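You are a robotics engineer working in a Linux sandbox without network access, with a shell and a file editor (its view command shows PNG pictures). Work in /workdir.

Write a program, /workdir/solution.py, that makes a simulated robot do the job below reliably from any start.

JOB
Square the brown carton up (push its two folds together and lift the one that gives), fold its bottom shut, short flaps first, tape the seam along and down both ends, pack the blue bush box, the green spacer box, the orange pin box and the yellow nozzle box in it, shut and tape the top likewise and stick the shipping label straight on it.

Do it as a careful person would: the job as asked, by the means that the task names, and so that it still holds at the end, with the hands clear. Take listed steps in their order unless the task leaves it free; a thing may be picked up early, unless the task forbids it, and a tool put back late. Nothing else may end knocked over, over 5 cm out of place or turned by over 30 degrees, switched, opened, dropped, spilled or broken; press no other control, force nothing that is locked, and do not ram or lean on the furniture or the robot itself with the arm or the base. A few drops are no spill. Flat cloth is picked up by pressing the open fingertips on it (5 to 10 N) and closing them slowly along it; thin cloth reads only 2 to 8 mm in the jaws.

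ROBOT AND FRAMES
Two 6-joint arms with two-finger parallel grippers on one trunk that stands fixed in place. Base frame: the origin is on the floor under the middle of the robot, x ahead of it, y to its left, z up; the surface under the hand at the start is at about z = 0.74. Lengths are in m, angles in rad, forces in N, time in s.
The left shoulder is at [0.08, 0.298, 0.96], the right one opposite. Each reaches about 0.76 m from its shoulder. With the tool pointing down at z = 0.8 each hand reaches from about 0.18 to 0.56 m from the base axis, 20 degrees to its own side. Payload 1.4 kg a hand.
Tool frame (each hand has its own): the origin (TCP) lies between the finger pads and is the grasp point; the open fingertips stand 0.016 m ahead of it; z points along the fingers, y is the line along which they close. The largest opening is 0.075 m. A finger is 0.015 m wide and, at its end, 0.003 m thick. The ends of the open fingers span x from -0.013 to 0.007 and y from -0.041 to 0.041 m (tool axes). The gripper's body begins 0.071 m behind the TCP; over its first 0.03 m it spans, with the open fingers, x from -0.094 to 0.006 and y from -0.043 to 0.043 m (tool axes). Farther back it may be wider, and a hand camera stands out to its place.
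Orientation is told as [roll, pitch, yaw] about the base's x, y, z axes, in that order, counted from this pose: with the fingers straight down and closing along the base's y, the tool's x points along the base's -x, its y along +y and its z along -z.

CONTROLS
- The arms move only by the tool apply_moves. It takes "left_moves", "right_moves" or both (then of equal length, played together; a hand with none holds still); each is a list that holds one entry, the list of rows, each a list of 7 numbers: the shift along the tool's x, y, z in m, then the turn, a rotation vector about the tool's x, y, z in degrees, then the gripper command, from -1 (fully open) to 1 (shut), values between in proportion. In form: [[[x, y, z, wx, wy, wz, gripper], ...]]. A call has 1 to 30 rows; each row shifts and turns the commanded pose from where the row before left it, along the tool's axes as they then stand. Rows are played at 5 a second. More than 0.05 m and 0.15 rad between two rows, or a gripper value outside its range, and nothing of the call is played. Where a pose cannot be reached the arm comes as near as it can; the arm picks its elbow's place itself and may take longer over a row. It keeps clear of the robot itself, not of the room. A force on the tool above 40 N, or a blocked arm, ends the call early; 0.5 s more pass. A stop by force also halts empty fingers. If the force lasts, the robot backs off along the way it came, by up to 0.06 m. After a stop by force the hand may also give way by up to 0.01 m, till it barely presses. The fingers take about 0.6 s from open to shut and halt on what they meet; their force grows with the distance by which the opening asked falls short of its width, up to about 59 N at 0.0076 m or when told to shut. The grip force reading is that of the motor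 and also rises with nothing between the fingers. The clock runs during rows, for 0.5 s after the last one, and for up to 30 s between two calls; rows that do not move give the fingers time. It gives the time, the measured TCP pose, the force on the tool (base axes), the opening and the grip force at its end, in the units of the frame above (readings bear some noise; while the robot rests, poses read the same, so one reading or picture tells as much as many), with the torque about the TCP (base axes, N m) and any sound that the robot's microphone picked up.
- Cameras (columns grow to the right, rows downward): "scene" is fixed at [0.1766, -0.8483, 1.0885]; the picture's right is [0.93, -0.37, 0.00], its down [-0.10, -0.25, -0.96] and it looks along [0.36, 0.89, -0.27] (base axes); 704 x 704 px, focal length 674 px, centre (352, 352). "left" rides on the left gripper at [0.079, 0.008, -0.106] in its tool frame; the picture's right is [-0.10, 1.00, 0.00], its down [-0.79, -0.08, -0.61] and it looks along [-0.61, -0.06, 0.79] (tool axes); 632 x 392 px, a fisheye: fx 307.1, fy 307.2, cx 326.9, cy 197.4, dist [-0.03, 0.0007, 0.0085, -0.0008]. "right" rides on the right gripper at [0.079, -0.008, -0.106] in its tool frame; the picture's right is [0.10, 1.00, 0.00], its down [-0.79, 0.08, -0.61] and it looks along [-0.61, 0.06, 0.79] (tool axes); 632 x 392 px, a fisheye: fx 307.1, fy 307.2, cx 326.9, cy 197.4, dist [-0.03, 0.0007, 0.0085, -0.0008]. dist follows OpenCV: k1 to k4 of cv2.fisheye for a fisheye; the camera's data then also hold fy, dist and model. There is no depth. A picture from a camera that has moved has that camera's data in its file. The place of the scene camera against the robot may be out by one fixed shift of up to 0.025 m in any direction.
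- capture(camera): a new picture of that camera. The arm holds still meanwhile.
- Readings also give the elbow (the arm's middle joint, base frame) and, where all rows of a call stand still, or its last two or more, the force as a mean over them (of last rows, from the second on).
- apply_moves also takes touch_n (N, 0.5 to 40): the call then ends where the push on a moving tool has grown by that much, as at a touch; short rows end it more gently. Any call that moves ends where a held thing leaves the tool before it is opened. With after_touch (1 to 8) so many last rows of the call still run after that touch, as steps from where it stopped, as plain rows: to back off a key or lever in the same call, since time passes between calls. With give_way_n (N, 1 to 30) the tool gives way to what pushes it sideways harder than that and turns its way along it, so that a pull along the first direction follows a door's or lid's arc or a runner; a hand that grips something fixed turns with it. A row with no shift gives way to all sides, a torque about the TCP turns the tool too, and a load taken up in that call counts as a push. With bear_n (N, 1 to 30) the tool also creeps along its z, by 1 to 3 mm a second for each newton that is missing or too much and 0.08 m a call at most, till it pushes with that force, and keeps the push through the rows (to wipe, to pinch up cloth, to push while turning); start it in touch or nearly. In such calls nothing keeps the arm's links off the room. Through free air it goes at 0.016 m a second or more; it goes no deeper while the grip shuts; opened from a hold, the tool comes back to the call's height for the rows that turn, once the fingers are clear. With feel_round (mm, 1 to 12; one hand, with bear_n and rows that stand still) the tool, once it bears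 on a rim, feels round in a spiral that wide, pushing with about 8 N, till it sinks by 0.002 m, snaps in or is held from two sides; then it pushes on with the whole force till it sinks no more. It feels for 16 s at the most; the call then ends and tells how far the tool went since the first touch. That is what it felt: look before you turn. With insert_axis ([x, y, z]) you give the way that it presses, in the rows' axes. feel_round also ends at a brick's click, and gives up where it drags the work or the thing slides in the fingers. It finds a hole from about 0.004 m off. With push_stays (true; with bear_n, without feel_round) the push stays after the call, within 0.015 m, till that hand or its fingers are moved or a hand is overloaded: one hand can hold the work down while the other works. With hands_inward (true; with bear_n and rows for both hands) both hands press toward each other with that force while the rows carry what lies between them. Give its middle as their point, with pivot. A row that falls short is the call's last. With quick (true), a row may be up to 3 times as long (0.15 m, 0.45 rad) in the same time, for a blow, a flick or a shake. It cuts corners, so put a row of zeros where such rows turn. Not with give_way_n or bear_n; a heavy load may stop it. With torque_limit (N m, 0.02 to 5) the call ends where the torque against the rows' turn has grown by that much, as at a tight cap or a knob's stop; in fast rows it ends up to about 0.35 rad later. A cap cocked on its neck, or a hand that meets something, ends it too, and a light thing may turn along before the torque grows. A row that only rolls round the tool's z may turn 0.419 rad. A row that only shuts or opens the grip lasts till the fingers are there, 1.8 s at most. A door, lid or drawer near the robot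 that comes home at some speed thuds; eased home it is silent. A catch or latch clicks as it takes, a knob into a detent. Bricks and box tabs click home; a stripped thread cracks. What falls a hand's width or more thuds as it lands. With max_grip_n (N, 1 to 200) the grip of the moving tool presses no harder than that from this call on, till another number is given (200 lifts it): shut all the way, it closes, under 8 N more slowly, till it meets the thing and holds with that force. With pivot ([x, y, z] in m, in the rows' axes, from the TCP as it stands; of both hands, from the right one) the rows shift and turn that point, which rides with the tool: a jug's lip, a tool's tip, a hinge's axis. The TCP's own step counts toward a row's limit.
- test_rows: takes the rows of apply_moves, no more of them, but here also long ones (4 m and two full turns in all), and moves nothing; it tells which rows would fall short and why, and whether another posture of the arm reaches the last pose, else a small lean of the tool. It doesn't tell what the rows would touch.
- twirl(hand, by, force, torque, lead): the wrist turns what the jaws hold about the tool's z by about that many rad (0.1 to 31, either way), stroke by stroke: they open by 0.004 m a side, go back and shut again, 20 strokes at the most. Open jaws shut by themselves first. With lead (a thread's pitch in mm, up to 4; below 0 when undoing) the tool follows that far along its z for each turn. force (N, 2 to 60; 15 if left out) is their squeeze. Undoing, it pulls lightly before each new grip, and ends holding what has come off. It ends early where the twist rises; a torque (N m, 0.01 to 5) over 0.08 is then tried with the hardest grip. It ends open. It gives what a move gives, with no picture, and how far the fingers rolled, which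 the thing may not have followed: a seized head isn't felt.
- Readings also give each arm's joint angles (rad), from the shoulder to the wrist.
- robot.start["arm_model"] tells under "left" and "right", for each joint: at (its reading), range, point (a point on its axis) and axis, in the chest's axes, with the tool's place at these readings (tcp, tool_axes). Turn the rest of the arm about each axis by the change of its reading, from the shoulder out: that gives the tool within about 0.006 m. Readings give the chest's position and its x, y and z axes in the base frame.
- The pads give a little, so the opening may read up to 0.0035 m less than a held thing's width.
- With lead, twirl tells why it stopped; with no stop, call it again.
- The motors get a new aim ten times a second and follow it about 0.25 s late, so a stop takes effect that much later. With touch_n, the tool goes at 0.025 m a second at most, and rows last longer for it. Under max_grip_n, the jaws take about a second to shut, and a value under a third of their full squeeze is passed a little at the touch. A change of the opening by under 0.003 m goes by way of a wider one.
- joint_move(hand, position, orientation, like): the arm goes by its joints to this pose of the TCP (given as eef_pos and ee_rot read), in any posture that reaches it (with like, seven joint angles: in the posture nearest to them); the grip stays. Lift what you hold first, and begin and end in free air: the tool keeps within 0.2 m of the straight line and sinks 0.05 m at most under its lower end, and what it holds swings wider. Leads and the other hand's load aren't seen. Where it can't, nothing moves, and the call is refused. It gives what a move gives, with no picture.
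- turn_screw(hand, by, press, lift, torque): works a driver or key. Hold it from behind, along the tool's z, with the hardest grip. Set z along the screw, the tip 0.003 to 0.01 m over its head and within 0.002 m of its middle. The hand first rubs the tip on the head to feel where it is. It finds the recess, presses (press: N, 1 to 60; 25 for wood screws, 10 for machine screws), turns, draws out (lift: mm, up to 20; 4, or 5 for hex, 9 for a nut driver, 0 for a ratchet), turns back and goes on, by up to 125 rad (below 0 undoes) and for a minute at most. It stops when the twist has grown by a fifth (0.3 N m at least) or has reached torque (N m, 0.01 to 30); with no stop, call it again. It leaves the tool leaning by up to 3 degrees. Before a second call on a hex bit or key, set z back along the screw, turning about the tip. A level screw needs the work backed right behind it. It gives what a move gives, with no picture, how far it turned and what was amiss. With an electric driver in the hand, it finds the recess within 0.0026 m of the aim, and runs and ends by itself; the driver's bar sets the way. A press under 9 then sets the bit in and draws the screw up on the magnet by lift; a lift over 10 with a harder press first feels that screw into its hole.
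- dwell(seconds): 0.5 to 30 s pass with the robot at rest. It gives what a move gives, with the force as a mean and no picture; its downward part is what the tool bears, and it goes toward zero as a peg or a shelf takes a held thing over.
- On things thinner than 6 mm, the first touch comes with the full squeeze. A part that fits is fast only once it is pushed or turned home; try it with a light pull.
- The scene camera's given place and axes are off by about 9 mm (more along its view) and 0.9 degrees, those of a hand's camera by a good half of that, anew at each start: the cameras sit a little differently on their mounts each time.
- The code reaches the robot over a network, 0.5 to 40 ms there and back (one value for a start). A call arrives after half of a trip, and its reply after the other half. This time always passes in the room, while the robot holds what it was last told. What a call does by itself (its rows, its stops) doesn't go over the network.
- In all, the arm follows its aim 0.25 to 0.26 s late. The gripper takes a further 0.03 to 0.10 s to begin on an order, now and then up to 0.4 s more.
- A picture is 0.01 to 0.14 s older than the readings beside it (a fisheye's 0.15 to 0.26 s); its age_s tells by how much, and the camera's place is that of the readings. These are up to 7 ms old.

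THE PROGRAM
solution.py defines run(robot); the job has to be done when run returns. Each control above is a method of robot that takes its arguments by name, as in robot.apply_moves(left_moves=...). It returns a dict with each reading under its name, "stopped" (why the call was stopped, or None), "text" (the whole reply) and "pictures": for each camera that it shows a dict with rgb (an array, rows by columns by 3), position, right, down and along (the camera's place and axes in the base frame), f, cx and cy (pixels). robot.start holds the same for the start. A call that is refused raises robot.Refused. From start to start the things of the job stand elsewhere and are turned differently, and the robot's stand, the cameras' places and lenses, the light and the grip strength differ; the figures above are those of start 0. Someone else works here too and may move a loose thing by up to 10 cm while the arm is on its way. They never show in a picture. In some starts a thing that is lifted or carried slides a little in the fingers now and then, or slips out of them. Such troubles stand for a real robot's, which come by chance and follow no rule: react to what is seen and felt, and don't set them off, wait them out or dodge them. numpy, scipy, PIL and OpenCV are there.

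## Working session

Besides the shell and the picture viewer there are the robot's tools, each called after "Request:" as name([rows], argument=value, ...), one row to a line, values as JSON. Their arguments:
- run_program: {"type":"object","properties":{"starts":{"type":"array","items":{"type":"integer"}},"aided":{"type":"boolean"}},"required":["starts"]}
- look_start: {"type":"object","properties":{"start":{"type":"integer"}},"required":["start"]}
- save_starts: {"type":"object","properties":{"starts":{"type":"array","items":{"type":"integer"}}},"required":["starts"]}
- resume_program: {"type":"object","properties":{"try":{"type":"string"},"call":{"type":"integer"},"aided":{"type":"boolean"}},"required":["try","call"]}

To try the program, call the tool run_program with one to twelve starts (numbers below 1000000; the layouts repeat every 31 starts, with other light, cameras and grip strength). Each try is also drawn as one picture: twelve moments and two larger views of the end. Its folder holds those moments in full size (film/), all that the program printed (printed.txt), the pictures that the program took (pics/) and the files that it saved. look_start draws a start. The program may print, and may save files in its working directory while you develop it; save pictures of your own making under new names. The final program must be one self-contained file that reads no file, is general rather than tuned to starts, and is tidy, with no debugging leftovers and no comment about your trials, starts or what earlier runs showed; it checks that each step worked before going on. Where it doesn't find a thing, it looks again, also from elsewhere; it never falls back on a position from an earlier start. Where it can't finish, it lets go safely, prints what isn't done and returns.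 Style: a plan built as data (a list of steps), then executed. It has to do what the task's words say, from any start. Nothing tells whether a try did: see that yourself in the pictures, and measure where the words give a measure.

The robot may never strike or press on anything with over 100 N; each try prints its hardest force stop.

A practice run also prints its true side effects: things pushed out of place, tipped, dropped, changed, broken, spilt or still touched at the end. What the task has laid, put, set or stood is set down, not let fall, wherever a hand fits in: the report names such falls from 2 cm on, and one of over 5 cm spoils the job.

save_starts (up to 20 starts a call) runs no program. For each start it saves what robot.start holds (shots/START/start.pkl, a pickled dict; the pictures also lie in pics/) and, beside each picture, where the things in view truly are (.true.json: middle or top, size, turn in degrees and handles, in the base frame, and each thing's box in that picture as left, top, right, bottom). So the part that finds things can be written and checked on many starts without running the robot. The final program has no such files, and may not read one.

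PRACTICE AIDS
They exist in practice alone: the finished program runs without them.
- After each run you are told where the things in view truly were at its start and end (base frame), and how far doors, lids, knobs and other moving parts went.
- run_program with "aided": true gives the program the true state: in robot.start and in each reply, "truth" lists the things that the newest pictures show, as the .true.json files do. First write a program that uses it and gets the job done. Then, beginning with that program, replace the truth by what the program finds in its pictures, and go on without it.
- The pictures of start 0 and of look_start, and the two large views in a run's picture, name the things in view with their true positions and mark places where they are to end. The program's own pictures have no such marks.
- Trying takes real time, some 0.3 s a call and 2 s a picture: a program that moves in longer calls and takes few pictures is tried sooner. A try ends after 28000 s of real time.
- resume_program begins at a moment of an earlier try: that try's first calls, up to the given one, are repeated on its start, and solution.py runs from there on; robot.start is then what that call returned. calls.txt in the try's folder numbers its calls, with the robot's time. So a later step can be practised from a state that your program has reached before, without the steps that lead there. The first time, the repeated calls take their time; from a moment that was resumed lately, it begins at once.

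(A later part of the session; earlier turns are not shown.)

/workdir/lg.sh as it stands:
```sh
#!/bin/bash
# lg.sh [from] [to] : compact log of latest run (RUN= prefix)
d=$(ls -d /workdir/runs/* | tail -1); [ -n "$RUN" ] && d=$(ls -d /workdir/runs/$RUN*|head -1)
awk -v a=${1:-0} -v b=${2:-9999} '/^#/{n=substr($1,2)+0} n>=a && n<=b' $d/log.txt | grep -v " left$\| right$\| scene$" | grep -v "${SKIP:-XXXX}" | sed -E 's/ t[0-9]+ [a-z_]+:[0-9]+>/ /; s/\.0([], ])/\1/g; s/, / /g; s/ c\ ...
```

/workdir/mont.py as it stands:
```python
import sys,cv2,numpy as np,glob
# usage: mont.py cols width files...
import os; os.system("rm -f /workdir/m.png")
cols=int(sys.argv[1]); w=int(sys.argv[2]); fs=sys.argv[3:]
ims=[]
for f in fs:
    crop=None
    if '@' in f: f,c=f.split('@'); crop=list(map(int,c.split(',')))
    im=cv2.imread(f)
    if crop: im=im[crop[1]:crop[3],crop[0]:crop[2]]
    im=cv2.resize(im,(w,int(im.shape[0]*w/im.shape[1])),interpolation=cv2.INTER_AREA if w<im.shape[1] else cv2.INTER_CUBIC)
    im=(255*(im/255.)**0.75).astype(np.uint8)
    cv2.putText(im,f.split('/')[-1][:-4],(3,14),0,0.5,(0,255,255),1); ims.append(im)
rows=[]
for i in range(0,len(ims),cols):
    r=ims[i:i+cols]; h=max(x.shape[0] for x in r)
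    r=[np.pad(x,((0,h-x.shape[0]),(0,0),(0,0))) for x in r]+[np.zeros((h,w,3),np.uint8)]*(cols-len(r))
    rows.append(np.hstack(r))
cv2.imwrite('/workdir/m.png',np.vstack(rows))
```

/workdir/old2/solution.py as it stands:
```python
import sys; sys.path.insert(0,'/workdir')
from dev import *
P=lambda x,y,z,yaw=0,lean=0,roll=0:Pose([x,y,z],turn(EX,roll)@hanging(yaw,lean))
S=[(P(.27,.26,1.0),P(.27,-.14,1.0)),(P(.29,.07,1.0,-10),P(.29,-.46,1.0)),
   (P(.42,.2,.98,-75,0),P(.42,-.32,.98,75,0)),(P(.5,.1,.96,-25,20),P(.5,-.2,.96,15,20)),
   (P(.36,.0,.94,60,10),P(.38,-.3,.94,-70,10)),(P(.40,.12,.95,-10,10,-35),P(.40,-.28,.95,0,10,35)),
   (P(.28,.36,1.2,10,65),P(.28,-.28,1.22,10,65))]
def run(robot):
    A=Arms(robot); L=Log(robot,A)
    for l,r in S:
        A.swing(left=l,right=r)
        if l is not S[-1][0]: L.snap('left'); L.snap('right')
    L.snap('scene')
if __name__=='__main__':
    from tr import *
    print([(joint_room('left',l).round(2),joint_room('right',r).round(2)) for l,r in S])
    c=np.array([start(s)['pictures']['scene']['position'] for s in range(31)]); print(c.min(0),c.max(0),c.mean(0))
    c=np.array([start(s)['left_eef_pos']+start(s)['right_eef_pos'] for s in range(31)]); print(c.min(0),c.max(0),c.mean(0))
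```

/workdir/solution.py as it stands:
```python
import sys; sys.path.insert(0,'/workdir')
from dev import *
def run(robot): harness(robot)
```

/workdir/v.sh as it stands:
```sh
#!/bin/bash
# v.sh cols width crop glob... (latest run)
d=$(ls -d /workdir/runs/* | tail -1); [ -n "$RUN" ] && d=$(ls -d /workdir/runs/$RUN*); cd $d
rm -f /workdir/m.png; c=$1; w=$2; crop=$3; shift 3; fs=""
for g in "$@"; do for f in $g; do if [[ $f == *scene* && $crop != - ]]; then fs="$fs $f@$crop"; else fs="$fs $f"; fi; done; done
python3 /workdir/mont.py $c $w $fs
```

```bash
cd /workdir && cat src/j_flaps.py src/g_job.py; cat dev.py
```

```text
HOLD = (-0.098, 82)
CREASING = ((-0.063, -0.018, 22), (-0.073, -0.035, 18), (-0.085, -0.048, 13), (-0.096, -0.053, 8))


def pinch(carton, along, lean, angle=0.0, side=1):
    """The fingers on the top edge of a long flap (side 1: the left one) that is folded in by `angle`."""
    pose = Pose((along, side * (HALF_SHORT - BOARD / 2), 0.076), hanging(0, lean))
    return carton @ pose.turned(EX, side * angle, (0, side * SHORT / 2, BOARD))


def flap_contact(angle, radius):
    """How far inward of its hinge and above it a fingertip lies on the outside of a flap."""
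    return radius * sin(angle) - 0.0065 * cos(angle), radius * cos(angle) + 0.004 * sin(angle)


def on_short_flap(carton, hand, angle, shear=0.0):
    """The left hand on the near short flap or the right on the far one, so that their pushes lessen the shear."""
    inward, z = flap_contact(angle, 0.059)
    y = -0.012 - SIDE[hand] * (0.0015 * shear + np.interp(angle, (12, 36), (0.007, 0.002)))
    point = vec(SIDE[hand] * (inward - LONG / 2), y, z)
    if hand == "left":
        return carton @ fingertip(point, hanging(0, 30))
    tilt = turn(EY, np.interp(angle, (20, 70), (0, 6)))
    leans = np.arange(31, np.interp(angle, (30, 80), (50, 33)))
    return first_in_reach(hand, [carton @ fingertip(point, tilt @ hanging(85, lean)) for lean in leans], 0.25)


def on_right_flap(carton, angle):
    inward, z = flap_contact(angle, np.interp(angle, (45, 90), (0.064, 0.055)))
    return carton @ fingertip(vec(-0.02, inward - SHORT / 2, BOARD + z), turn(EX, 45) @ hanging(0, 10))


def straddle(carton, z=0.009, y=0.0):
    """The open left hand astride the near end of the seam."""
    return carton @ fingertip(vec(-0.09, y, z), hanging(0, np.interp(carton.p[2], (0.84, 0.92), (35, 55))))


def take_flap(job, along, lean, side=1):
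    """Pinch a long flap with the left hand."""
    arms, bench = job.arms, job.bench
    for _ in range(4):
        planned = bench.standing
        job.travel("left", pinch(planned, along, lean, 0, side).moved(0.05 * EZ), 0.045)
        find_carton(job)
        if planned.apart(bench.standing)[0] < 0.02:
            pose = pinch(bench.standing, along, lean, bench.flaps[2 + side], side)
            arms.play([{"left": pose.moved(0.04 * EZ)}, {"left": pose}, {"left_gap": 0.0, "rows": 4}], speed=0.1)
            if 0.001 < arms.width("left") < 0.007:
                return
            arms.play([{"left_gap": 0.045, "rows": 3}, {"left": pose.moved(0.05 * EZ)}])
    raise Failed("the carton's flap cannot be pinched")


def steer(job):
    """Lead the open carton by a flap to where it is worked on."""
    arms, bench = job.arms, job.bench
    for _ in range(5):
        start = bench.standing
        goal = placed(*bench.work.p[:2], bench.work.yaw, start.p[2])
        if np.all(np.less(start.apart(goal), (0.015, 0.09))):
            return

        def track(grip):
            return [pinch(bench.standing.toward(goal, share), *grip[:2], 0, grip[2]) for share in np.linspace(0, 1, 7)]

        grips = [(along, lean, side) for side in (1, -1) for along in (-0.04, -0.075) for lean in (25, 40, 55, 10)]
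        grip = best_of("left", grips, lambda g: [pose.moved(0.02 * EZ) for pose in track(g)], bench.fixtures(), enough=0.015)[1]
        job.travel("right", resting("right"))
        take_flap(job, *grip)
        way = track(grip)
        arms.play([{"left": pose} for pose in way] + [{"left_gap": 0.045, "rows": 3}, {"left": way[-1].moved(0.05 * EZ)}],
                  speed=0.1, spin=30)
        bench.stand(goal, bench.flaps)
        find_carton(job)
    raise Failed("the carton cannot be brought to its place")


def fold_short_flaps(job):
    """Fold both at once, so that the pushes balance; where the carton slides from under the fingers, begin anew."""
    arms, bench = job.arms, job.bench
    for _ in range(6):
        steer(job)
        planned, first = bench.standing, min(bench.flaps[::2]) - 25
        job.travel_both({h: on_short_flap(planned, h, first).moved(0.05 * EZ) for h in HANDS}, 0.0)
        find_carton(job)
        if planned.apart(bench.standing)[0] > 0.015:
            continue
        carton = bench.standing
        legs = [{h: on_short_flap(carton, h, angle, bench.shear) for h in HANDS}
                for angle in (first, *np.arange(96, first + 15, -12)[::-1])]
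        trouble = arms.follow(legs, speed=0.08)
        find_carton(job, (90, 0, 90, 0), free=())
        if not trouble and carton.apart(bench.standing)[0] < 0.014 and min(bench.flaps[::2]) > 78:
            return
        arms.play([{h: arms.pose(h).moved(0.12 * EZ) for h in HANDS}], speed=0.1)
        find_carton(job, (45, 0, 45, 0))
    raise Failed("the short flaps do not fold")


def crease_near_flap(job):
    """Bend the near flap right in, so that it stays down, while the right hand holds the far one."""
    arms, carton = job.arms, job.bench.standing
    down = [{"left": carton @ fingertip(vec(along, 0.005, z), hanging(0, lean))} for along, z, lean in CREASING]
    arms.follow(down + [{**down[-1], "rows": 30}], 5.0, speed=0.08)
    arms.play(down[::-1] + [{"left": on_short_flap(carton, "left", 96).moved(carton.R @ vec(-0.015, 0.02, 0.11))}], speed=0.1)


def fold_long_flaps(job):
    """Trap the short flaps under the left one and fold the right one, then the left; the left hand stays on both."""
    arms, bench = job.arms, job.bench
    arms.go("left", pinch(bench.standing, *HOLD).moved(0.045 * EZ), gap=0.045)
    find_carton(job, (95, 0, 90, 0), free=())
    if min(bench.flaps[::2]) < 78:
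        raise Failed("the short flaps do not stay down")
    carton = bench.standing
    hold, push = partial(pinch, carton, *HOLD), partial(on_right_flap, carton)
    arms.play([{"left": hold().moved(0.04 * EZ)}, {"left": hold()}, {"left_gap": 0.0, "rows": 4}], speed=0.1)
    arms.follow([{"left": hold(angle)} for angle in (10, 20, 28, 28)], speed=0.1)
    out = arms.pose("right").moved(0.115 * EZ)
    arms.go("right", out, push(-30).moved(0.06 * EZ), push(-25), speed=0.12)
    arms.follow([{"left": hold(angle)} for angle in (38, 48, 56)], speed=0.1)
    arms.follow([{"left": hold(np.interp(angle, (20, 50), (56, 34))), "right": push(angle)}
                 for angle in (0, 10, 20, 30, 45, 60, 75, 90)], speed=0.08)
    arms.go("right", loaded("right", push(92), -10 * EZ))
    arms.play([{"left": hold(30)}, {"left_gap": 0.03, "rows": 2}, {"left": hold(30).ahead(-0.04).moved(0.01 * EZ)},
               {"left": straddle(carton, 0.125, 0.03)}, {"left_gap": OPENING, "rows": 2}], speed=0.1)
    contacts = [flap_contact(angle, 0.05) for angle in (10, 30, 45, 58, 68, 76, 82, 85, 86)]
    arms.follow([{"left": straddle(carton, BOARD + z, 0.049 - inward)} for inward, z in contacts], speed=0.1)
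    arms.bear("left", straddle(carton), -14 * EZ)
    arms.go("right", push(90), push(90).moved(carton.R @ vec(0, -0.04, 0.06)))
    bench.stand(carton, SHUT)
    find_carton(job, SHUT, step_back=1, free=("right",))


def fold_flaps(job):
    fold_short_flaps(job)
    crease_near_flap(job)
    fold_long_flaps(job)


# Place, yaw, lean and roll of the left and the right hand for each pair of survey pictures.
SURVEY = (((0.27, 0.26, 1.0, 0, 0, 0), (0.27, -0.14, 1.0, 0, 0, 0)),
          ((0.29, 0.07, 1.0, -10, 0, 0), (0.32, -0.51, 1.0, 0, 5, 0)),
          ((0.42, 0.2, 0.98, -75, 0, 0), (0.42, -0.32, 0.98, 75, 0, 0)),
          ((0.5, 0.1, 0.96, -25, 20, 0), (0.5, -0.2, 0.96, 15, 20, 0)),
          ((0.36, 0.0, 0.94, 60, 10, 0), (0.38, -0.3, 0.94, -70, 10, 0)),
          ((0.4, 0.12, 0.95, -10, 10, -35), (0.4, -0.28, 0.95, 0, 10, 35)))


def resting(hand):
    return Pose((0.27, 0.33 * SIDE[hand], 1.02), hanging(-15 * SIDE[hand], 15))


def steepest(profile, first):
    """Where a profile, sampled from `first` on, rises most."""
    return first + CELL * (np.argmax(np.convolve(profile, np.repeat((1, -1), 8), "valid")) + 7.5)


class Job:
    """The robot with what it knows; moves it through free air and finds things."""

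    def __init__(self, robot):
        self.arms = Arms(robot)
        self.sight = Sight(self.arms)
        self.bench = Bench()
        self.loads = dict.fromkeys(HANDS)

    def balls(self, hand, pose):
        balls = arm_balls(hand, pose, round(max(self.arms.gap[hand], self.arms.width(hand)), 3))
        return balls if self.loads[hand] is None else np.vstack([balls, carried(pose, self.loads[hand])])

    def route(self, hand, goal):
        """The poses by way of which the hand gets to the goal with most room."""
        obstacles, other = self.bench.obstacles(), HANDS[hand == "left"]
        other_arm = self.balls(other, self.arms.aim(other))

        def room(q):
            pose = arm_pose(hand, q)
            balls = self.balls(hand, pose)
            own = min(body_gap(hand, pose, part) for part in (gripper_balls(0.0), self.loads[hand]) if part is not None)
            return np.array([thing.clearance(balls) for thing in obstacles] + [ball_gap(balls, other_arm) - 0.01, own])

        def lifted(pose, up, back):
            return reachable_angles(hand, pose.moved(up * EZ - back * turn(EZ, bearing(hand, pose.p)) @ EX))

        ways = ((0, 0), (0.06, 0), (0.13, 0.02), (0.05, 0.09), (0.22, 0.05), (0.16, 0.14), (0.32, 0.1))
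        stops = [lifted(pose, *way) for pose in (self.arms.aim(hand), goal) for way in ways]
        first, last = 0, len(ways)
        at_ends = [room(stops[first]), room(stops[last])]

        @lru_cache(maxsize=None)
        def lack(a, b):
            worst = 0.0
            for q in np.linspace(stops[a], stops[b], 2 + int(np.abs(stops[a] - stops[b]).max() / 0.07)):
                wanted = [np.minimum(rooms - 0.002 + 0.05 * np.abs(q - stops[end]).max(), 0.025)
                          for rooms, end in zip(at_ends, (first, last))]
                worst = max(worst, np.max(np.minimum(*wanted) - room(q)))
            return worst

        best = None
        for a, b in sorted(product(range(last), range(last, 2 * last)), key=sum):
            short = max(lack(first, a), lack(a, b), lack(b, last))
            if best is None or short < best[0] - 0.001:
                best = (short, a, b)
            if short < 0.001:
                break
        return [arm_pose(hand, stops[i]) for i in best[1:] if i not in (first, last)] + [goal]

    def travel(self, hand, goal, gap=None):
        """Move through free air; after a knock, rise and try again. Ends early where a load slips out."""
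        arms = self.arms
        for _ in range(3):
            legs = [{hand: pose} for pose in self.route(hand, goal)]
            if gap is not None:
                legs[-1][hand + "_gap"] = gap
            if not arms.swing(*legs) or arms.lag(hand, goal) < 0.015 or self.has_lost(hand):
                return
            arms.go(hand, arms.aim(hand).moved(vec(-0.01, 0.02 * SIDE[hand], 0.05)), speed=0.1)
        raise Failed(f"the {hand} arm is held up on its way")

    def travel_both(self, goals, gaps):
        """Move one hand after the other, first the one that is more in the other's way."""
        def room(hand):
            other = HANDS[hand == "left"]
            return min(ball_gap(self.balls(hand, goals[hand]), self.balls(other, self.arms.aim(other))), 0.08)

        order = sorted(HANDS, key=room, reverse=True)
        if room(order[0]) < 0.025:
            self.travel(order[1], resting(order[1]))
        for h in order:
            self.travel(h, goals[h], gaps[h] if isinstance(gaps, dict) else gaps)

    def has_lost(self, hand):
        return self.loads[hand] is not None and self.arms.width(hand) < 0.012

    def go_and_see(self, hand, target, distance, elsewhere=False):
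        """Bring the hand to where its camera has a good view of the target."""
        now, other = self.arms.aim(hand).p, HANDS[hand == "left"]
        obstacles, other_arm = self.bench.obstacles(), self.balls(other, self.arms.aim(other))
        choices = []
        for radius, aside, z in product((0.2, 0.28, 0.36, 0.44), (0, 20, -20, 40, -40, 60, -60), (-0.04, 0.03, 0.1)):
            place = shoulder(hand) + turn(EZ, bearing(hand, target) + aside) @ vec(radius, 0, z)
            pose, poor = watching(hand, target, place)
            poor += 3 * abs(np.linalg.norm(pose @ CAMERA - target) - distance) + 2 * max(0, 0.05 - SIDE[hand] * place[1])
            choices.append((poor - z + elsewhere * (np.linalg.norm(place - now) < 0.11), pose))
        for _, pose in sorted(choices, key=lambda choice: choice[0]):
            balls = self.balls(hand, pose)
            if min(thing.clearance(balls) for thing in obstacles) > 0.03 and ball_gap(balls, other_arm) > 0.05:
                return self.travel(hand, pose)
        return None

    def pattern(self, name, floor=TABLE):
        """What to search for: layers, the shape to fit, the yaws to try and the least score."""
        if name in BOXES:
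            form = (name, self.bench.sizes[name], self.bench.label_up[name], floor)
            return box_layers(*form), partial(box_shape, *form), range(0, 180, 12), 0.25
        return {"flat": (flat_layers(), flat_shape, range(-60, 61, 5), 0.4),
                "gun": (gun_layers(), gun_shape, range(-180, 180, 6), 0.25),
                "feeder": (feeder_layers(), feeder_shape, range(-90, 91, 8), 0.2)}[name]

    def spot(self, name, views, near=None, within=0.13):
        """The thing's shape as the views show it, or None."""
        layers, shape_at, yaws, least = self.pattern(name, TABLE if near is None else near.p[2])
        region = WORKTOP
        if near is not None:
            shape = shape_at((*near.p[:2], near.yaw))
            self.sight.fit(views, [shape], (20, 10, 5, 3))
            if shape.agreement > 0.7:
                return shape
            region = grown(np.repeat(near.p[:2], 2), within + 1.42 * max(np.abs(layer[3]).max() for layer in layers))
            region = (max(region[0], self.bench.edge - 0.01), *region[1:])
        values, score = search([v for v in views if v.name in HANDS], layers, region, yaws)
        shape = shape_at(values)
        self.sight.fit(views, [shape])
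        return shape if score > least and shape.agreement > 0.35 else None

    def find(self, name, hand, near):
        """Where the thing is: looks from where the hand stands, then from further back."""
        views = []
        for distance in (None, 0.28, 0.34, 0.4):
            if distance:
                self.go_and_see(hand, near.p, distance, elsewhere=True)
            views += self.sight.look(hand)
            shape = self.spot(name, views[-1:], near) or (distance and self.spot(name, views))
            if shape:
                return placed(*shape.values, near.p[2])
        raise Failed(f"the {name} {'box ' * (name in BOXES)}is not to be seen")


def survey(job):
    """Look the table over, learn how the cameras and joints are off, and find everything."""
    arms, sight, bench = job.arms, job.sight, job.bench
    views = []
    for pair in SURVEY:
        poses = {h: Pose(p[:3], turn(EX, p[5]) @ hanging(*p[3:5])) for h, p in zip(HANDS, pair)}
        arms.swing({**poses, "left_gap": OPENING, "right_gap": OPENING})
        views += sight.look(*HANDS)
    arms.swing({h: resting(h) for h in HANDS})
    scene, fingers = sight.look("scene"), [finger_shape(h) for h in HANDS]
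    sight.fit(views, fingers, (30, 15, 6, 3), learn=True)
    values, _ = search(views, flat_layers(), WORKTOP, range(-60, 61, 5))
    sight.fit(views + scene, fingers + [flat_shape(values)], (30, 15, 8, 4), learn=True)
    for view in views + scene:
        sight.hide_arms(view)
    shapes = {name: job.spot(name, views) for name in ("flat", "gun", "feeder", *BOXES)}
    for hand, y in (("left", 0.3), ("left", 0.05), ("right", -0.55), ("right", -0.25)):
        if not all(shapes.values()):
            arms.swing({hand: watching(hand, vec(0.6, y, TABLE), vec(0.4, y, 1.02))[0]})
            views += sight.look(hand)
            arms.swing({hand: resting(hand)})
            shapes = {name: shape or job.spot(name, views[-1:]) or job.spot(name, views) for name, shape in shapes.items()}
    if not all(shapes.values()):
        raise Failed("not found: " + ", ".join(name for name in shapes if not shapes[name]))
    sight.fit(views + scene, fingers + list(shapes.values()), (8, 4, 3), learn=True)
    bench.flat, bench.feeder = shapes["flat"].place, shapes["feeder"].place
    bench.gun = bench.gun_home = shapes["gun"].place
    bench.boxes = {name: shapes[name].place for name in BOXES}
    bench.carton = flat_block(bench.flat)
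    bench.bin = placed(*search(views, bin_layers(), WORKTOP, range(-20, 21, 10))[0])
    bench.edge = steepest(evidence(views, "white", level_grid((0.15, 0.45, -0.6, 0.3), TABLE)).mean(0), 0.15)
    strip = level_grid((bench.edge + 0.01, bench.edge + 0.15, 0.25, 0.65), TABLE)
    bench.end = steepest(-evidence(views, "white", strip).mean(1), 0.25)
    bench.choose_places()
import glob, os, sys, time, pickle, traceback, shutil
SRC=os.environ.get('SRC','/workdir/src')
_text=''
for _f in sorted(glob.glob(SRC+'/*.py')):
    _t=open(_f).read(); _text+=_t; exec(compile(_t, _f, 'exec'))
del run
np.set_printoptions(precision=3,suppress=True,linewidth=170)
mm=lambda v:'['+' '.join('%d'%round(1000*x) for x in np.ravel(v))+']'
rd=lambda v:'['+' '.join('%d'%round(x) for x in np.ravel(v))+']'
def draw(im,v,pts,col=(0,255,0),s=1,closed=False,pose=None):
    pts=np.array(pts,float)
    if closed: pts=np.vstack([pts,pts[:1]])
    P=np.vstack([np.linspace(a,b,12) for a,b in zip(pts[:-1],pts[1:])])
    uv=(v.project(P,pose)+.5)*s-.5
    cv2.polylines(im,[np.round(np.clip(uv,-5000,5000)*8).astype(np.int32)],False,col,1,cv2.LINE_AA,3)
def canvas(v,s=1): return cv2.resize(np.ascontiguousarray(v.rgb[...,::-1]),None,fx=s,fy=s,interpolation=cv2.INTER_CUBIC)
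def overlay(v,shapes,s=1):
    im=canvas(v,s); h=cv2.resize(v.hidden.astype(np.uint8),im.shape[1::-1])>0; im[h]=im[h]*.7
    for sh in shapes:
        if sh.carrier and not len(sh.values) and sh.carrier!=v.name: continue
        C=sh.build(sh.values); C=v.tools[sh.carrier]@C if sh.carrier else C
        for c,F in sh.parts:
            for f in F: draw(im,v,C[list(f)],s=s,closed=True)
    return im
class Proxy:
    def __init__(s,robot): s.robot,s.start,s.Refused,s.n,s.t=robot,robot.start,robot.Refused,0,robot.start['t']; s.T={}; s.now={}; s.job=None; s.note(robot.start); s.log=open('log.txt','w',1)
    def note(s,r):
        s.t=r.get('t',s.t)
        if r.get('truth'): s.now={x['name']:x for x in r['truth']}; s.T.update(s.now)
    def __getattr__(s,name):
        def call(**k):
            r=getattr(s.robot,name)(**k); s.n+=1; s.note(r)
            who=[f for f in traceback.extract_stack()[:-1] if '/src' in f.filename and 'a_motion' not in f.filename and 'c_fit' not in f.filename or f.filename.endswith('solution.py')]
            o='#%d t%.0f %s'%(s.n,s.t,'>'.join('%s:%d'%(f.name,f.lineno) for f in who[-2:]))
            if name=='capture': r['pictures'][k['camera']]['call']=s.n; s.log.write(o+' '+k['camera']+'\n'); return r
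            notes=[l[:130] for l in r['text'].split('\n') if not l.startswith(('left_','right_','t:','chest','stops so')) and 'joints allow' not in l]
            if [x for x in notes if x not in('heard: rip','heard: snap') and 'as much as was asked' not in x]: print('  NOTE',o,*notes)
            for h in HANDS:
                if h+'_moves' in k: o+=' |%s %s F%s w%.1f'%(h[0],mm(r[h+'_eef_pos']),rd(r[h+'_contact_force']),1000*r[h+'_gripper_width'])
            s.log.write(o+' '+carton_text(s.now)+' '.join(notes)+'\n')
            return r
        return call
def carton_text(T):
    o=''
    for n,x in T.items():
        if n=='brown carton inside': o+='in%s y%s '%(mm(x['top']),x['yaw'])
        elif n=='brown carton': o+='c%s t%s '%(mm(x['centre']),x['tilt'])
    return o+' '.join('%s=%.0f'%(''.join(w[0] for w in n.split()[2:]),x['now']) for n,x in sorted(T.items()) if 'now' in x and (abs(x['now'])>2 or 'right wall' in n) and 'left wall' not in n and 'back wall' not in n)
R=None; DRAWN={}
_view=Sight.view
def view(self,name,picture):
    v=_view(self,name,picture); v.call=picture.get('call',0)
    if R:
        pickle.dump(dict(name=name,pic=picture,T=R.now,last={k:x for k,x in self.arms.last.items() if k not in('pictures','truth')},errors=self.errors,white=self.white),open('v%03d.pkl'%v.call,'wb'))
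        DRAWN[v.call]=(v,{})
    return v
Sight.view=view
_fit=Sight.fit
def fit(self,views,shapes,*a,**k):
    _fit(self,views,shapes,*a,**k)
    if R:
        for v in views:
            for sh in shapes: DRAWN.setdefault(v.call,(v,{}))[1][str(sh.parts)[:40]+str(sh.carrier)]=sh
        if max(sh.agreement for sh in shapes)>.3: R.log.write('   fit '+' '.join('%s %s %s a%.2f n%d'%(sh.parts[0][0],mm(sh.values[:2]),np.round(sh.values[2:],3 if sh.carrier else 0).tolist(),sh.agreement,sh.sought) for sh in shapes if len(sh.values))+'\n')
Sight.fit=fit
def flush():
    for c,(v,sh) in DRAWN.items(): cv2.imwrite('o%03d_%s.png'%(c,v.name),overlay(v,sh.values()))
    DRAWN.clear()
def save(job,i):
    a=job.arms; r,l=a.robot,a.last; a.robot=None; a.last={k:x for k,x in l.items() if k not in('pictures','truth')}
    pickle.dump((job,i,R.n,R.T),open('state_%02d_%d_%.1f.pk'%(i,R.n,R.t),'wb')); a.robot,a.last=r,l
def begin(robot,state=None):
    global R
    R=Proxy(robot); i=0
    if robot.start['t']>1:
        best=None
        for f in sorted(glob.glob('/workdir/runs/*/state_*.pk')):
            if abs(float(f.split('_')[-1][:-3])-robot.start['t'])<8:
                x=pickle.load(open(f,'rb')); e=sum(np.abs(vec(*x[0].arms.last[h+'_eef_pos'])-robot.start[h+'_eef_pos']).sum() for h in HANDS)+.002*abs(float(f.split('_')[-1][:-3])-robot.start['t'])
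                if best is None or e<=best[0]: best=(e,f,x)
        job,i,R.n,T=best[2]; R.T={**T,**R.T}; print('from',best[1][14:],'%.4f'%best[0]); job.arms.robot=R; job.arms.last=robot.start
    else: job=Job(R)
    R.job=job; return job,i
def harness(robot,last=99,after=None):
    job,i=begin(robot)
    try:
        for i in range(i,min(last+1,len(PLAN))):
            title,step,*a=PLAN[i]; R.log.write('== %d %s\n'%(i,title)); step(job,*a); flush()
            job.arms.last=R.dwell(seconds=.5); save(job,i+1); print('%d#%d'%(i,R.n),end=' ')
        if after: after(job,R)
        if last==99: lab(job,'DONE')
    except Failed as e: print('FAILED',i,'#%d'%R.n,e)
    except Exception: print(traceback.format_exc()[-900:])
    flush()
def report(job,name):
    B=job.bench
    if name=='survey': return 'edge %.2f end %.2f bin%s sq%s %d w%s'%(B.edge,B.end,mm(B.bin.p[:2]),mm(B.squaring.p[:2]),round(B.squaring.yaw),mm(B.work.p[:2]))
    return carton_text(R.now) if name!='make_room' else ''
def state(run,i):
    return pickle.load(open(glob.glob('/workdir/runs/%s*/state_%02d_*'%(run,i))[0],'rb'))
def loadview(f):
    d=pickle.load(open(f,'rb'))
    class X: start=dict(d['last'],pictures={})
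    S=Sight(Arms(X)); S.white=d['white']; S.errors=d['errors']; S.arms.offsets={h:S.errors[S.SLOTS[h]][:6] for h in HANDS}
    return S.view(d['name'],d['pic']),S,d['T']
def show(job,tag='',frame=None,hands=HANDS,at=TIP):
    A=job.arms; F=frame or Pose(); o='%s #%d'%(tag,R.n)
    for h in hands:
        m=A.pose(h); p=at[h] if isinstance(at,dict) else at
        o+=' |%s %s r%s F%s'%(h[0],mm(F.inv()@(m@p)),rd(F.R.T@np.degrees(rotvec(m.R@A.aim(h).R.T))),rd(F.R.T@A.force(h)))
    print(o,carton_text(R.now))
def mark(job,i):
    job.arms.last=R.dwell(seconds=.5); save(job,i); print('mark #%d'%R.n)
def snap(job,*cams): job.sight.look(*(cams or ['scene'])); flush()
def ang(n):
    v=[x['now'] for k,x in R.now.items() if k.endswith(n)]
    return v[0] if v else None
FINE={}
_play=Arms.play
def play(self,legs,**k):
    names=[f.name for f in traceback.extract_stack()]
    hit=[n for n in names if n in FINE]
    if not hit or 'swing' in names: return _play(self,legs,**k)
    for leg in legs:
        r=_play(self,[leg],**k)
        if FINE[hit[-1]]: snap(R.job,*FINE[hit[-1]].split())
        if r: return r
Arms.play=play
_begin=begin
def begin(robot):
    job,i=_begin(robot)
    vars(job.bench).setdefault('flaps',OPEN)
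    for k,v in vars(Bench()).items(): vars(job.bench).setdefault(k,v)
    return job,i
def true_gun(A,gr):
    x=[x for x in A.last['truth'] if 'gun' in x['name']][0]; G=A.pose('right')@gr.inv()
    def mk(v): return Pose(G.p+v[:3],Rotation.from_rotvec(v[3:]).as_matrix()@G.R)
    def f(v):
        g=mk(v); r=[(g@vec(.0934,.017,0)-x['centre'])/.0003,[(np.degrees(np.arccos(g.R[2,2]))-x['tilt'])/.3,wrap(g.yaw-x['yaw'])/.3*min(1,3*np.hypot(*g.R[:2,0]))],v[:3]/.01,v[3:]/.03]
        if 'handles' in x: r.append((g.p-x['handles'][0])/.0003)
        return np.concatenate(r)
    return mk(least_squares(f,np.zeros(6)).x)
def gs(job,t=''):
    A=job.arms; K=job.bench.standing; gr=TAPING_GRIP
    f=lambda g:'%s s%.0f h%.0f t%.0f'%(mm(g@ROLLER),np.degrees(np.arcsin(g.R[2,2])),np.degrees(np.arcsin(g.R[0,2])),np.degrees(np.arctan2(g.R[0,0],-g.R[2,0])))
    try: tr=f(K.inv()@true_gun(A,gr))
    except Exception: tr='?'
    c=R.now.get('brown carton')
    o='%s r%s true%s c%s %s'%(t,mm(K.inv()@A.pose('right')@gr.inv()@ROLLER),tr,mm(K.inv()@vec(*c['centre'])) if c else '',A.heard)
    q=arm_posture('right',A.pose('right'))[0]; J=twists('right',q); P=A.pose('right'); g=P@gr.inv()
    tau=STIFFNESS*(arm_posture('right',A.aim('right'))[0]-q)-J@np.r_[GUN_WEIGHT,np.cross(g@GUN_MIDDLE-P.p,GUN_WEIGHT)]
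    M=J[:,:3]+np.cross(J[:,3:],g@ROLLER-P.p); w=vec(1,1,1,8,8,8)[:,None]; o+=' E'+rd(K.R.T@np.linalg.lstsq(M*w,tau*w[:,0],rcond=None)[0])
    open('gun.txt','a').write(o+'\n')
def trace_gun():
    _go=Arms.go
    def go(self,hand,*a,**k):
        r=_go(self,hand,*a,**k)
        if 'roll_tape' in [f.name for f in traceback.extract_stack()]: gs(R.job,str(R.n))
        return r
    Arms.go=go
_tc=tape_contrast
def tape_contrast(*a):
    r=_tc(*a)
    if R: R.log.write(('%.2f'%r if r is not None else '-')+(' ' if a[2] is not SEAM[-1][0] else ' contrast\n'))
    return r
def lab(job,t=''):
    x=R.now.get('shipping label'); K=job.bench.standing
    print(t,R.n,x and '%s %s %s y%.1f t%s %s'%(mm(x['centre']),mm(K.inv()@vec(*x['centre'])),mm(x['size']),wrap(x['yaw']+90-K.yaw,180),x['tilt'],x['foot_top_z']),'tip',mm(K.inv()@job.arms.pose('left')@TIP),'w%.1f'%(1000*job.arms.width('left')),job.arms.heard)
```

```bash
cd /workdir && cat src/m_label.py; ls runs/080_start35/o5[3-9]*; RUN=080_start35 ./lg.sh 535 600
```

```text
LABEL_BITE, LABEL_GAP = 0.012, 0.03
LABEL_FREE = LABEL[1] - LABEL[0] - LABEL_BITE
LABEL_SPOT = Pose((0, -0.04, 2 * BOARD - 0.001))


def label_grip(roll, skew, across):
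    """The fingers on the label's free end, in the label's axes."""
    return fingertip(vec(LABEL[0] + LABEL_BITE, across, 0), hanging(skew, 68) @ turn(EZ, roll))


def peeling(label, grip):
    """The hand's way to the label, and up and back with it."""
    return [label @ grip.moved(vec(x, 0, z))
            for x, z in ((-0.04, 0.014), (-0.02, 0.004), (0, 0.003), (0.004, 0.03), (0.02, 0.07), (0.02, 0.11), (-0.03, 0.12))]


def laying(spot, grip):
    """The hand's way down with the label, whose far edge comes to rest first."""
    return [spot @ grip.moved(vec(LABEL_FREE * (1 - cos(angle)), 0, LABEL_FREE * sin(angle) + above))
            for angle, above in ((42, 0.025), (42, 0), (30, 0), (18, 0), (4, 0))]


def on_label(spot, along, across=0.0, above=0.0):
    return spot @ fingertip(vec(along, across, above), hanging(90, 10))


def lookout(carton):
    return watching("right", carton @ LABEL_SPOT.p, carton @ vec(0.09, -0.15, 0.15))[0]


def lying_label(job, views, guess, leeway):
    """Where a flat label lies, its height within about `leeway` of the guess; None where there is none."""
    shape = Shape(lambda v: placed(*v) @ rectangle(*LABEL), [("white", quads(0, 1))],
                  (*guess.p[:2], guess.yaw, guess.p[2]), (*LOOSE, leeway))
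    job.sight.fit(views, [shape], (20, 10, 5, 3))
    return placed(*shape.values) if shape.agreement > 0.6 else None


def label_slip(job, views, grip):
    """How the label, which droops from the left hand, has shifted and turned about the fingertips."""
    def slid(v):
        return placed(*v[:3], 0).moved(grip @ TIP) @ Pose(-(grip @ TIP))

    def build(v):
        slopes = np.array([(cos(angle), 0, -sin(angle)) for angle in vec(0.2, 0.75, 1, 1.1) * v[3]])
        spine = np.cumsum(np.vstack([LABEL[0] * EX, slopes * LABEL[1] / 2]), axis=0)
        return grip.inv() @ slid(v) @ np.vstack([spine + y * EY for y in LABEL[2:]])

    faces = [(i, i + 1, i + 6, i + 5) for i in range(4)]
    shape = Shape(build, [("white", faces)], (0, 0, 0, 30), (0.008, 0.008, 10, 10), "left")
    job.sight.fit(views, [shape], (25, 12, 6, 3))
    return slid(shape.values) if shape.agreement > 0.45 and shape.doubt[2] < 1.5 else Pose()


def choose_label_grip(bench, carton):
    """The margin and the grip with which the left hand can peel the label off and lay it on a carton that stands there."""
    others = bench.obstacles("label", "carton")

    def room(grip):
        ways = ((peeling(bench.feeder.moved(FEEDER[5] * EZ), grip), LABEL_GAP, others + [standing_block(carton, 0, 2 * HALF_SHUT)]),
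                (laying(carton @ LABEL_SPOT, grip), 0.0, others))
        return min(margin("left", pose, gap, obstacles) for way, gap, obstacles in ways for pose in way)

    grips = (label_grip(roll, skew, across - 0.0004 * skew) for across in (0, 0.012, -0.012)
             for skew in (0, -15, 15, -30, 30, -45, 45, -60) for roll in (90, -90) if abs(across - 0.0004 * skew) < 0.026)
    return first_good(((room(grip), grip) for grip in grips), 0.015)


def drag_carton(job, goal):
    """Slide the shut carton along with the right hand's fingertips pressed on its top."""
    arms, bench = job.arms, job.bench
    touch = fingertip(2 * BOARD * EZ, hanging(35, 8))
    job.travel("right", (bench.standing @ touch).moved(0.07 * EZ), OPENING)
    find_carton(job, SHUT)
    start = bench.standing
    arms.go("right", (start @ touch).moved(0.02 * EZ))
    met = start.inv() @ arms.bear("right", start @ touch, -10 * EZ)
    pull = 4 * (goal.p - start.p) / max(start.apart(goal)[0], 0.04) - 10 * EZ
    arms.go("right", *(loaded("right", start.toward(goal, share) @ met, pull) for share in np.linspace(0, 1, 6)),
            loaded("right", goal @ met, -5 * EZ), goal @ met, (goal @ met).moved(0.11 * EZ), speed=0.07, spin=25)
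    bench.stand(goal, SHUT)
    find_carton(job, SHUT)


def clear_way_to_label(job):
    """Slide the carton aside, if the left hand needs its room to get at the label."""
    bench = job.bench
    places = [placed(bench.work.p[0], bench.work.p[1] - shift, bench.work.yaw - angle, bench.standing.p[2])
              for angle in (0, 16, 32) for shift in (0.04, 0.08, 0.12, 0.15)]
    for _ in range(3):
        now = choose_label_grip(bench, bench.standing)[0]
        if now > 0.007:
            return
        free = (p for p in places if min(thing.clearance(standing_block(p).rim()) for thing in bench.fixtures()) > 0.03)
        room, goal = first_good(((choose_label_grip(bench, place)[0], place) for place in free), 0.015)
        if room > now + 0.004:
            drag_carton(job, goal)


def take_label(job):
    """Pinch the label's free end and peel it off the feeder; returns how it sits in the left hand."""
    arms, bench = job.arms, job.bench
    for _ in range(5):
        job.go_and_see("left", bench.feeder.p + FEEDER[5] * EZ, 0.26)
        bench.feeder = job.find("feeder", "left", bench.feeder)
        clear_way_to_label(job)
        job.travel("right", lookout(bench.standing).moved(-0.08 * EY), OPENING)
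        label, grip = bench.feeder.moved(FEEDER[5] * EZ), choose_label_grip(bench, bench.standing)[1]
        job.travel("left", peeling(label, grip)[-1], LABEL_GAP)
        label = lying_label(job, job.sight.look("left"), label, 0.006)
        if not label:
            continue
        way = peeling(label, grip)
        arms.go("left", way[0], speed=0.12)
        arms.play([{"left": way[1]}, {"left": way[2]}, {"left_gap": 0.0, "rows": 5}], speed=0.06)
        if arms.width("left") < 0.002:
            arms.go("left", *way[3:], speed=0.05)
            if not lying_label(job, job.sight.look("left"), label, 0.003):
                return grip
        arms.play([{"left_gap": LABEL_GAP, "rows": 3}, {"left": way[0]}], speed=0.06)
    raise Failed("the label cannot be taken")


def stick_label(job):
    """Lay the label along one top flap, hold it down while the left hand lets go, and press it on all over."""
    arms, bench = job.arms, job.bench
    grip = take_label(job)
    job.travel("left", laying(bench.standing @ LABEL_SPOT, grip)[0].moved(0.02 * EZ))
    arms.play([{"left": laying(bench.standing @ LABEL_SPOT, grip)[0], "right": lookout(bench.standing)}], speed=0.1)
    views = job.sight.look("right", "scene")
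    find_carton(job, SHUT, views=views, free=("right",))
    spot = bench.standing @ LABEL_SPOT
    way = laying(spot, label_slip(job, views, grip).inv() @ grip)
    arms.go("left", *way, speed=0.05)
    arms.go("right", on_label(spot, 0.045, 0, 0.03), gap=0.0)
    met = arms.bear("right", on_label(spot, 0.045), -7 * EZ)
    spot = spot.moved(met.p - on_label(spot, 0.045).p)

    def dab(*at):
        return [on_label(spot, *at, 0.012), *[loaded("right", on_label(spot, *at), -9 * EZ)] * 3, on_label(spot, *at, 0.012)]

    arms.go("right", dab(0.045)[-1], *dab(0.02)[:-1], speed=0.08)
    arms.play([{"left_gap": 0.012, "rows": 3}, {"left": way[-1].moved(spot.R @ vec(-0.03, 0, 0.003)), "speed": 0.03},
               {"left": way[-1].moved(spot.R @ vec(-0.06, 0.04, 0.06))}])
    job.travel("left", resting("left"), OPENING)
    arms.play([{"right": dab(0.02)[-1]}, {"right_gap": 0.049, "rows": 3}])
    arms.go("right", *(pose for at in product((0.02, 0, -0.02), (0, -0.026, 0.026)) for pose in dab(*at)), speed=0.08)
    arms.go("right", lookout(bench.standing), gap=OPENING)
    views = job.sight.look("right", "scene")
    find_carton(job, SHUT, views=views)
    label = lying_label(job, views, bench.standing @ LABEL_SPOT, 0.002)
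    if not label or abs(wrap(label.yaw - bench.standing.yaw)) > 5:
        raise Failed("the label does not lie straight on the carton")


def stand_clear(job):
    """Put down what is still held, and take both hands out of the way."""
    arms, bench = job.arms, job.bench
    if bench.gun_home and not bench.gun and holds_gun(job):
        job.travel("right", bearing_gun(gun_frame(bench.gun_taken[0], 0.05), bench.gun_taken[1]))
        lay_gun(job, *bench.gun_taken)
    for h in HANDS:
        if job.loads[h] is not None and not job.has_lost(h):
            arms.go(h, arms.aim(h).moved((TABLE + 0.03 - arms.aim(h).p[2]) * EZ), touch_n=10)
        job.loads[h] = None
        arms.play([{h + "_gap": min(OPENING, arms.width(h) + 0.015), "rows": 3}])
        job.travel(h, resting(h), OPENING)
runs/080_start35/o531_right.png
runs/080_start35/o538_right.png
runs/080_start35/o541_left.png
runs/080_start35/o544_left.png
runs/080_start35/o548_left.png
runs/080_start35/o551_right.png
runs/080_start35/o552_scene.png
runs/080_start35/o565_right.png
runs/080_start35/o566_scene.png
#535 :87 |r [436 -594 771] F[3 -3 -4] w21.6 btf=90 ftf=90 ltf=90 rtf=95 rw=88
#536 :88 |r [440 -596 763] F[-2 -1 2] w21.9 btf=90 ftf=90 ltf=90 rtf=95 rw=88stopped in row 2 (right hand): the force on the tool changed by as much as was asked; the com
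#537 :89 |r [407 -593 839] F[1 0 -2] w49.8 btf=90 ftf=90 ltf=90 rtf=95 rw=88
   fit red [410 -600] [5] a0.92 n79
#539 t856 :3 in[408 -125 748] y153 btf=90 ftf=90 ltf=90 rtf=95 rw=88
== 16 stick the label on
#540 :78 |l [454 107 909] F[-4 1 0] w74.7 in[408 -125 748] y153 btf=90 ftf=90 ltf=90 rtf=95 rw=88
   fit dark [628 35] [-29] a0.58 n96
   fit dark [628 35] [-30] a0.60 n96
#542 :78 |r [417 -377 984] F[2 -1 -1] w74.7 in[408 -125 748] y153 btf=90 ftf=90 ltf=90 rtf=95 rw=88
#543 :78 |l [548 68 928] F[-2 3 -1] w30 in[408 -125 748] y153 btf=90 ftf=90 ltf=90 rtf=95 rw=88
   fit white [616 34] [-30 1] a0.71 n58
#545 :116 |l [527 74 829] F[2 -1 -1] w30 in[408 -125 748] y153 btf=90 ftf=90 ltf=90 rw=88
#546 :117 |l [564 53 826] F[-2 -1 1] w0.3 in[408 -125 748] y153 btf=90 ftf=90 ltf=90 rw=88
#547 :119 |l [537 69 931] F[2 -1 0] w0.3 in[408 -125 748] y153 btf=90 ftf=90 ltf=90 rw=88
   fit white [629 15] [-29 1] a0.32 n51
#549 :78 |l [359 -155 952] F[-1 5 -1] w0.3 in[408 -125 748] y153 btf=90 ftf=90 ltf=90 rw=88
#550 :131 |l [359 -155 930] F[0 8 0] w0.3 |r [418 -298 984] F[3 -2 0] w74.7 in[408 -125 748] y153 btf=90 ftf=90 ltf=90 rw=88
   fit card [409 -122] [-28 -3 86 88 90 88 90 90 88 90] a0.82 n356
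   fit white [-4 -7] [11.957 41.851] a0.64 n48
#553 :136 |l [346 -135 858] F[0 -1 5] w0.3 btf=90 ftf=90 ltf=90 rw=88
#554 :137 |r [424 -182 887] F[-5 -1 -2] btf=90 ftf=90 ltf=90 rw=88
#555 :138 |r [424 -183 861] F[0 0 14] btf=90 ftf=90 ltf=90 rw=88
#556 :138 |r [424 -183 861] F[-3 0 10] btf=90 ftf=90 ltf=90 rw=88
#557 :144 |r [415 -170 860] F[4 2 8] btf=90 ftf=90 ltf=90 rw=88
#558 :145 |l [309 -71 905] F[1 -3 -1] w12.3 btf=90 ftf=90 ltf=90 rw=88
#559 :78 |l [272 322 1009] F[1 0 -1] w75 btf=90 ftf=90 ltf=90 rw=88
#560 :148 |r [411 -161 861] F[-2 -1 1] w49.5 btf=90 ftf=90 ltf=90 rw=88
#561 :149 |r [385 -163 865] F[1 0 1] w49.5 btf=90 ftf=90 ltf=90 rw=88
#562 :149 |r [365 -154 860] F[3 1 9] w49.2 btf=90 ftf=90 ltf=90 rw=88
#563 :149 |r [379 -131 871] F[-1 0 -2] w49.5 btf=90 ftf=90 ltf=90 rw=88
#564 :150 |r [417 -297 985] F[-4 2 -2] w75 btf=90 ftf=90 ltf=90 rw=88
   fit card [405 -133] [-27 -3 86 86 90 90 90 90 90 90] a0.96 n368
   fit white [393 -169] [-37 1] a0.94 n72
```

```bash
cd /workdir && RUN=080_start35 ./v.sh 2 760 250,250,600,520 o544_left.png o548_left.png o551_right.png o552_scene.png o565_right.png
```

```text
(no output)
```

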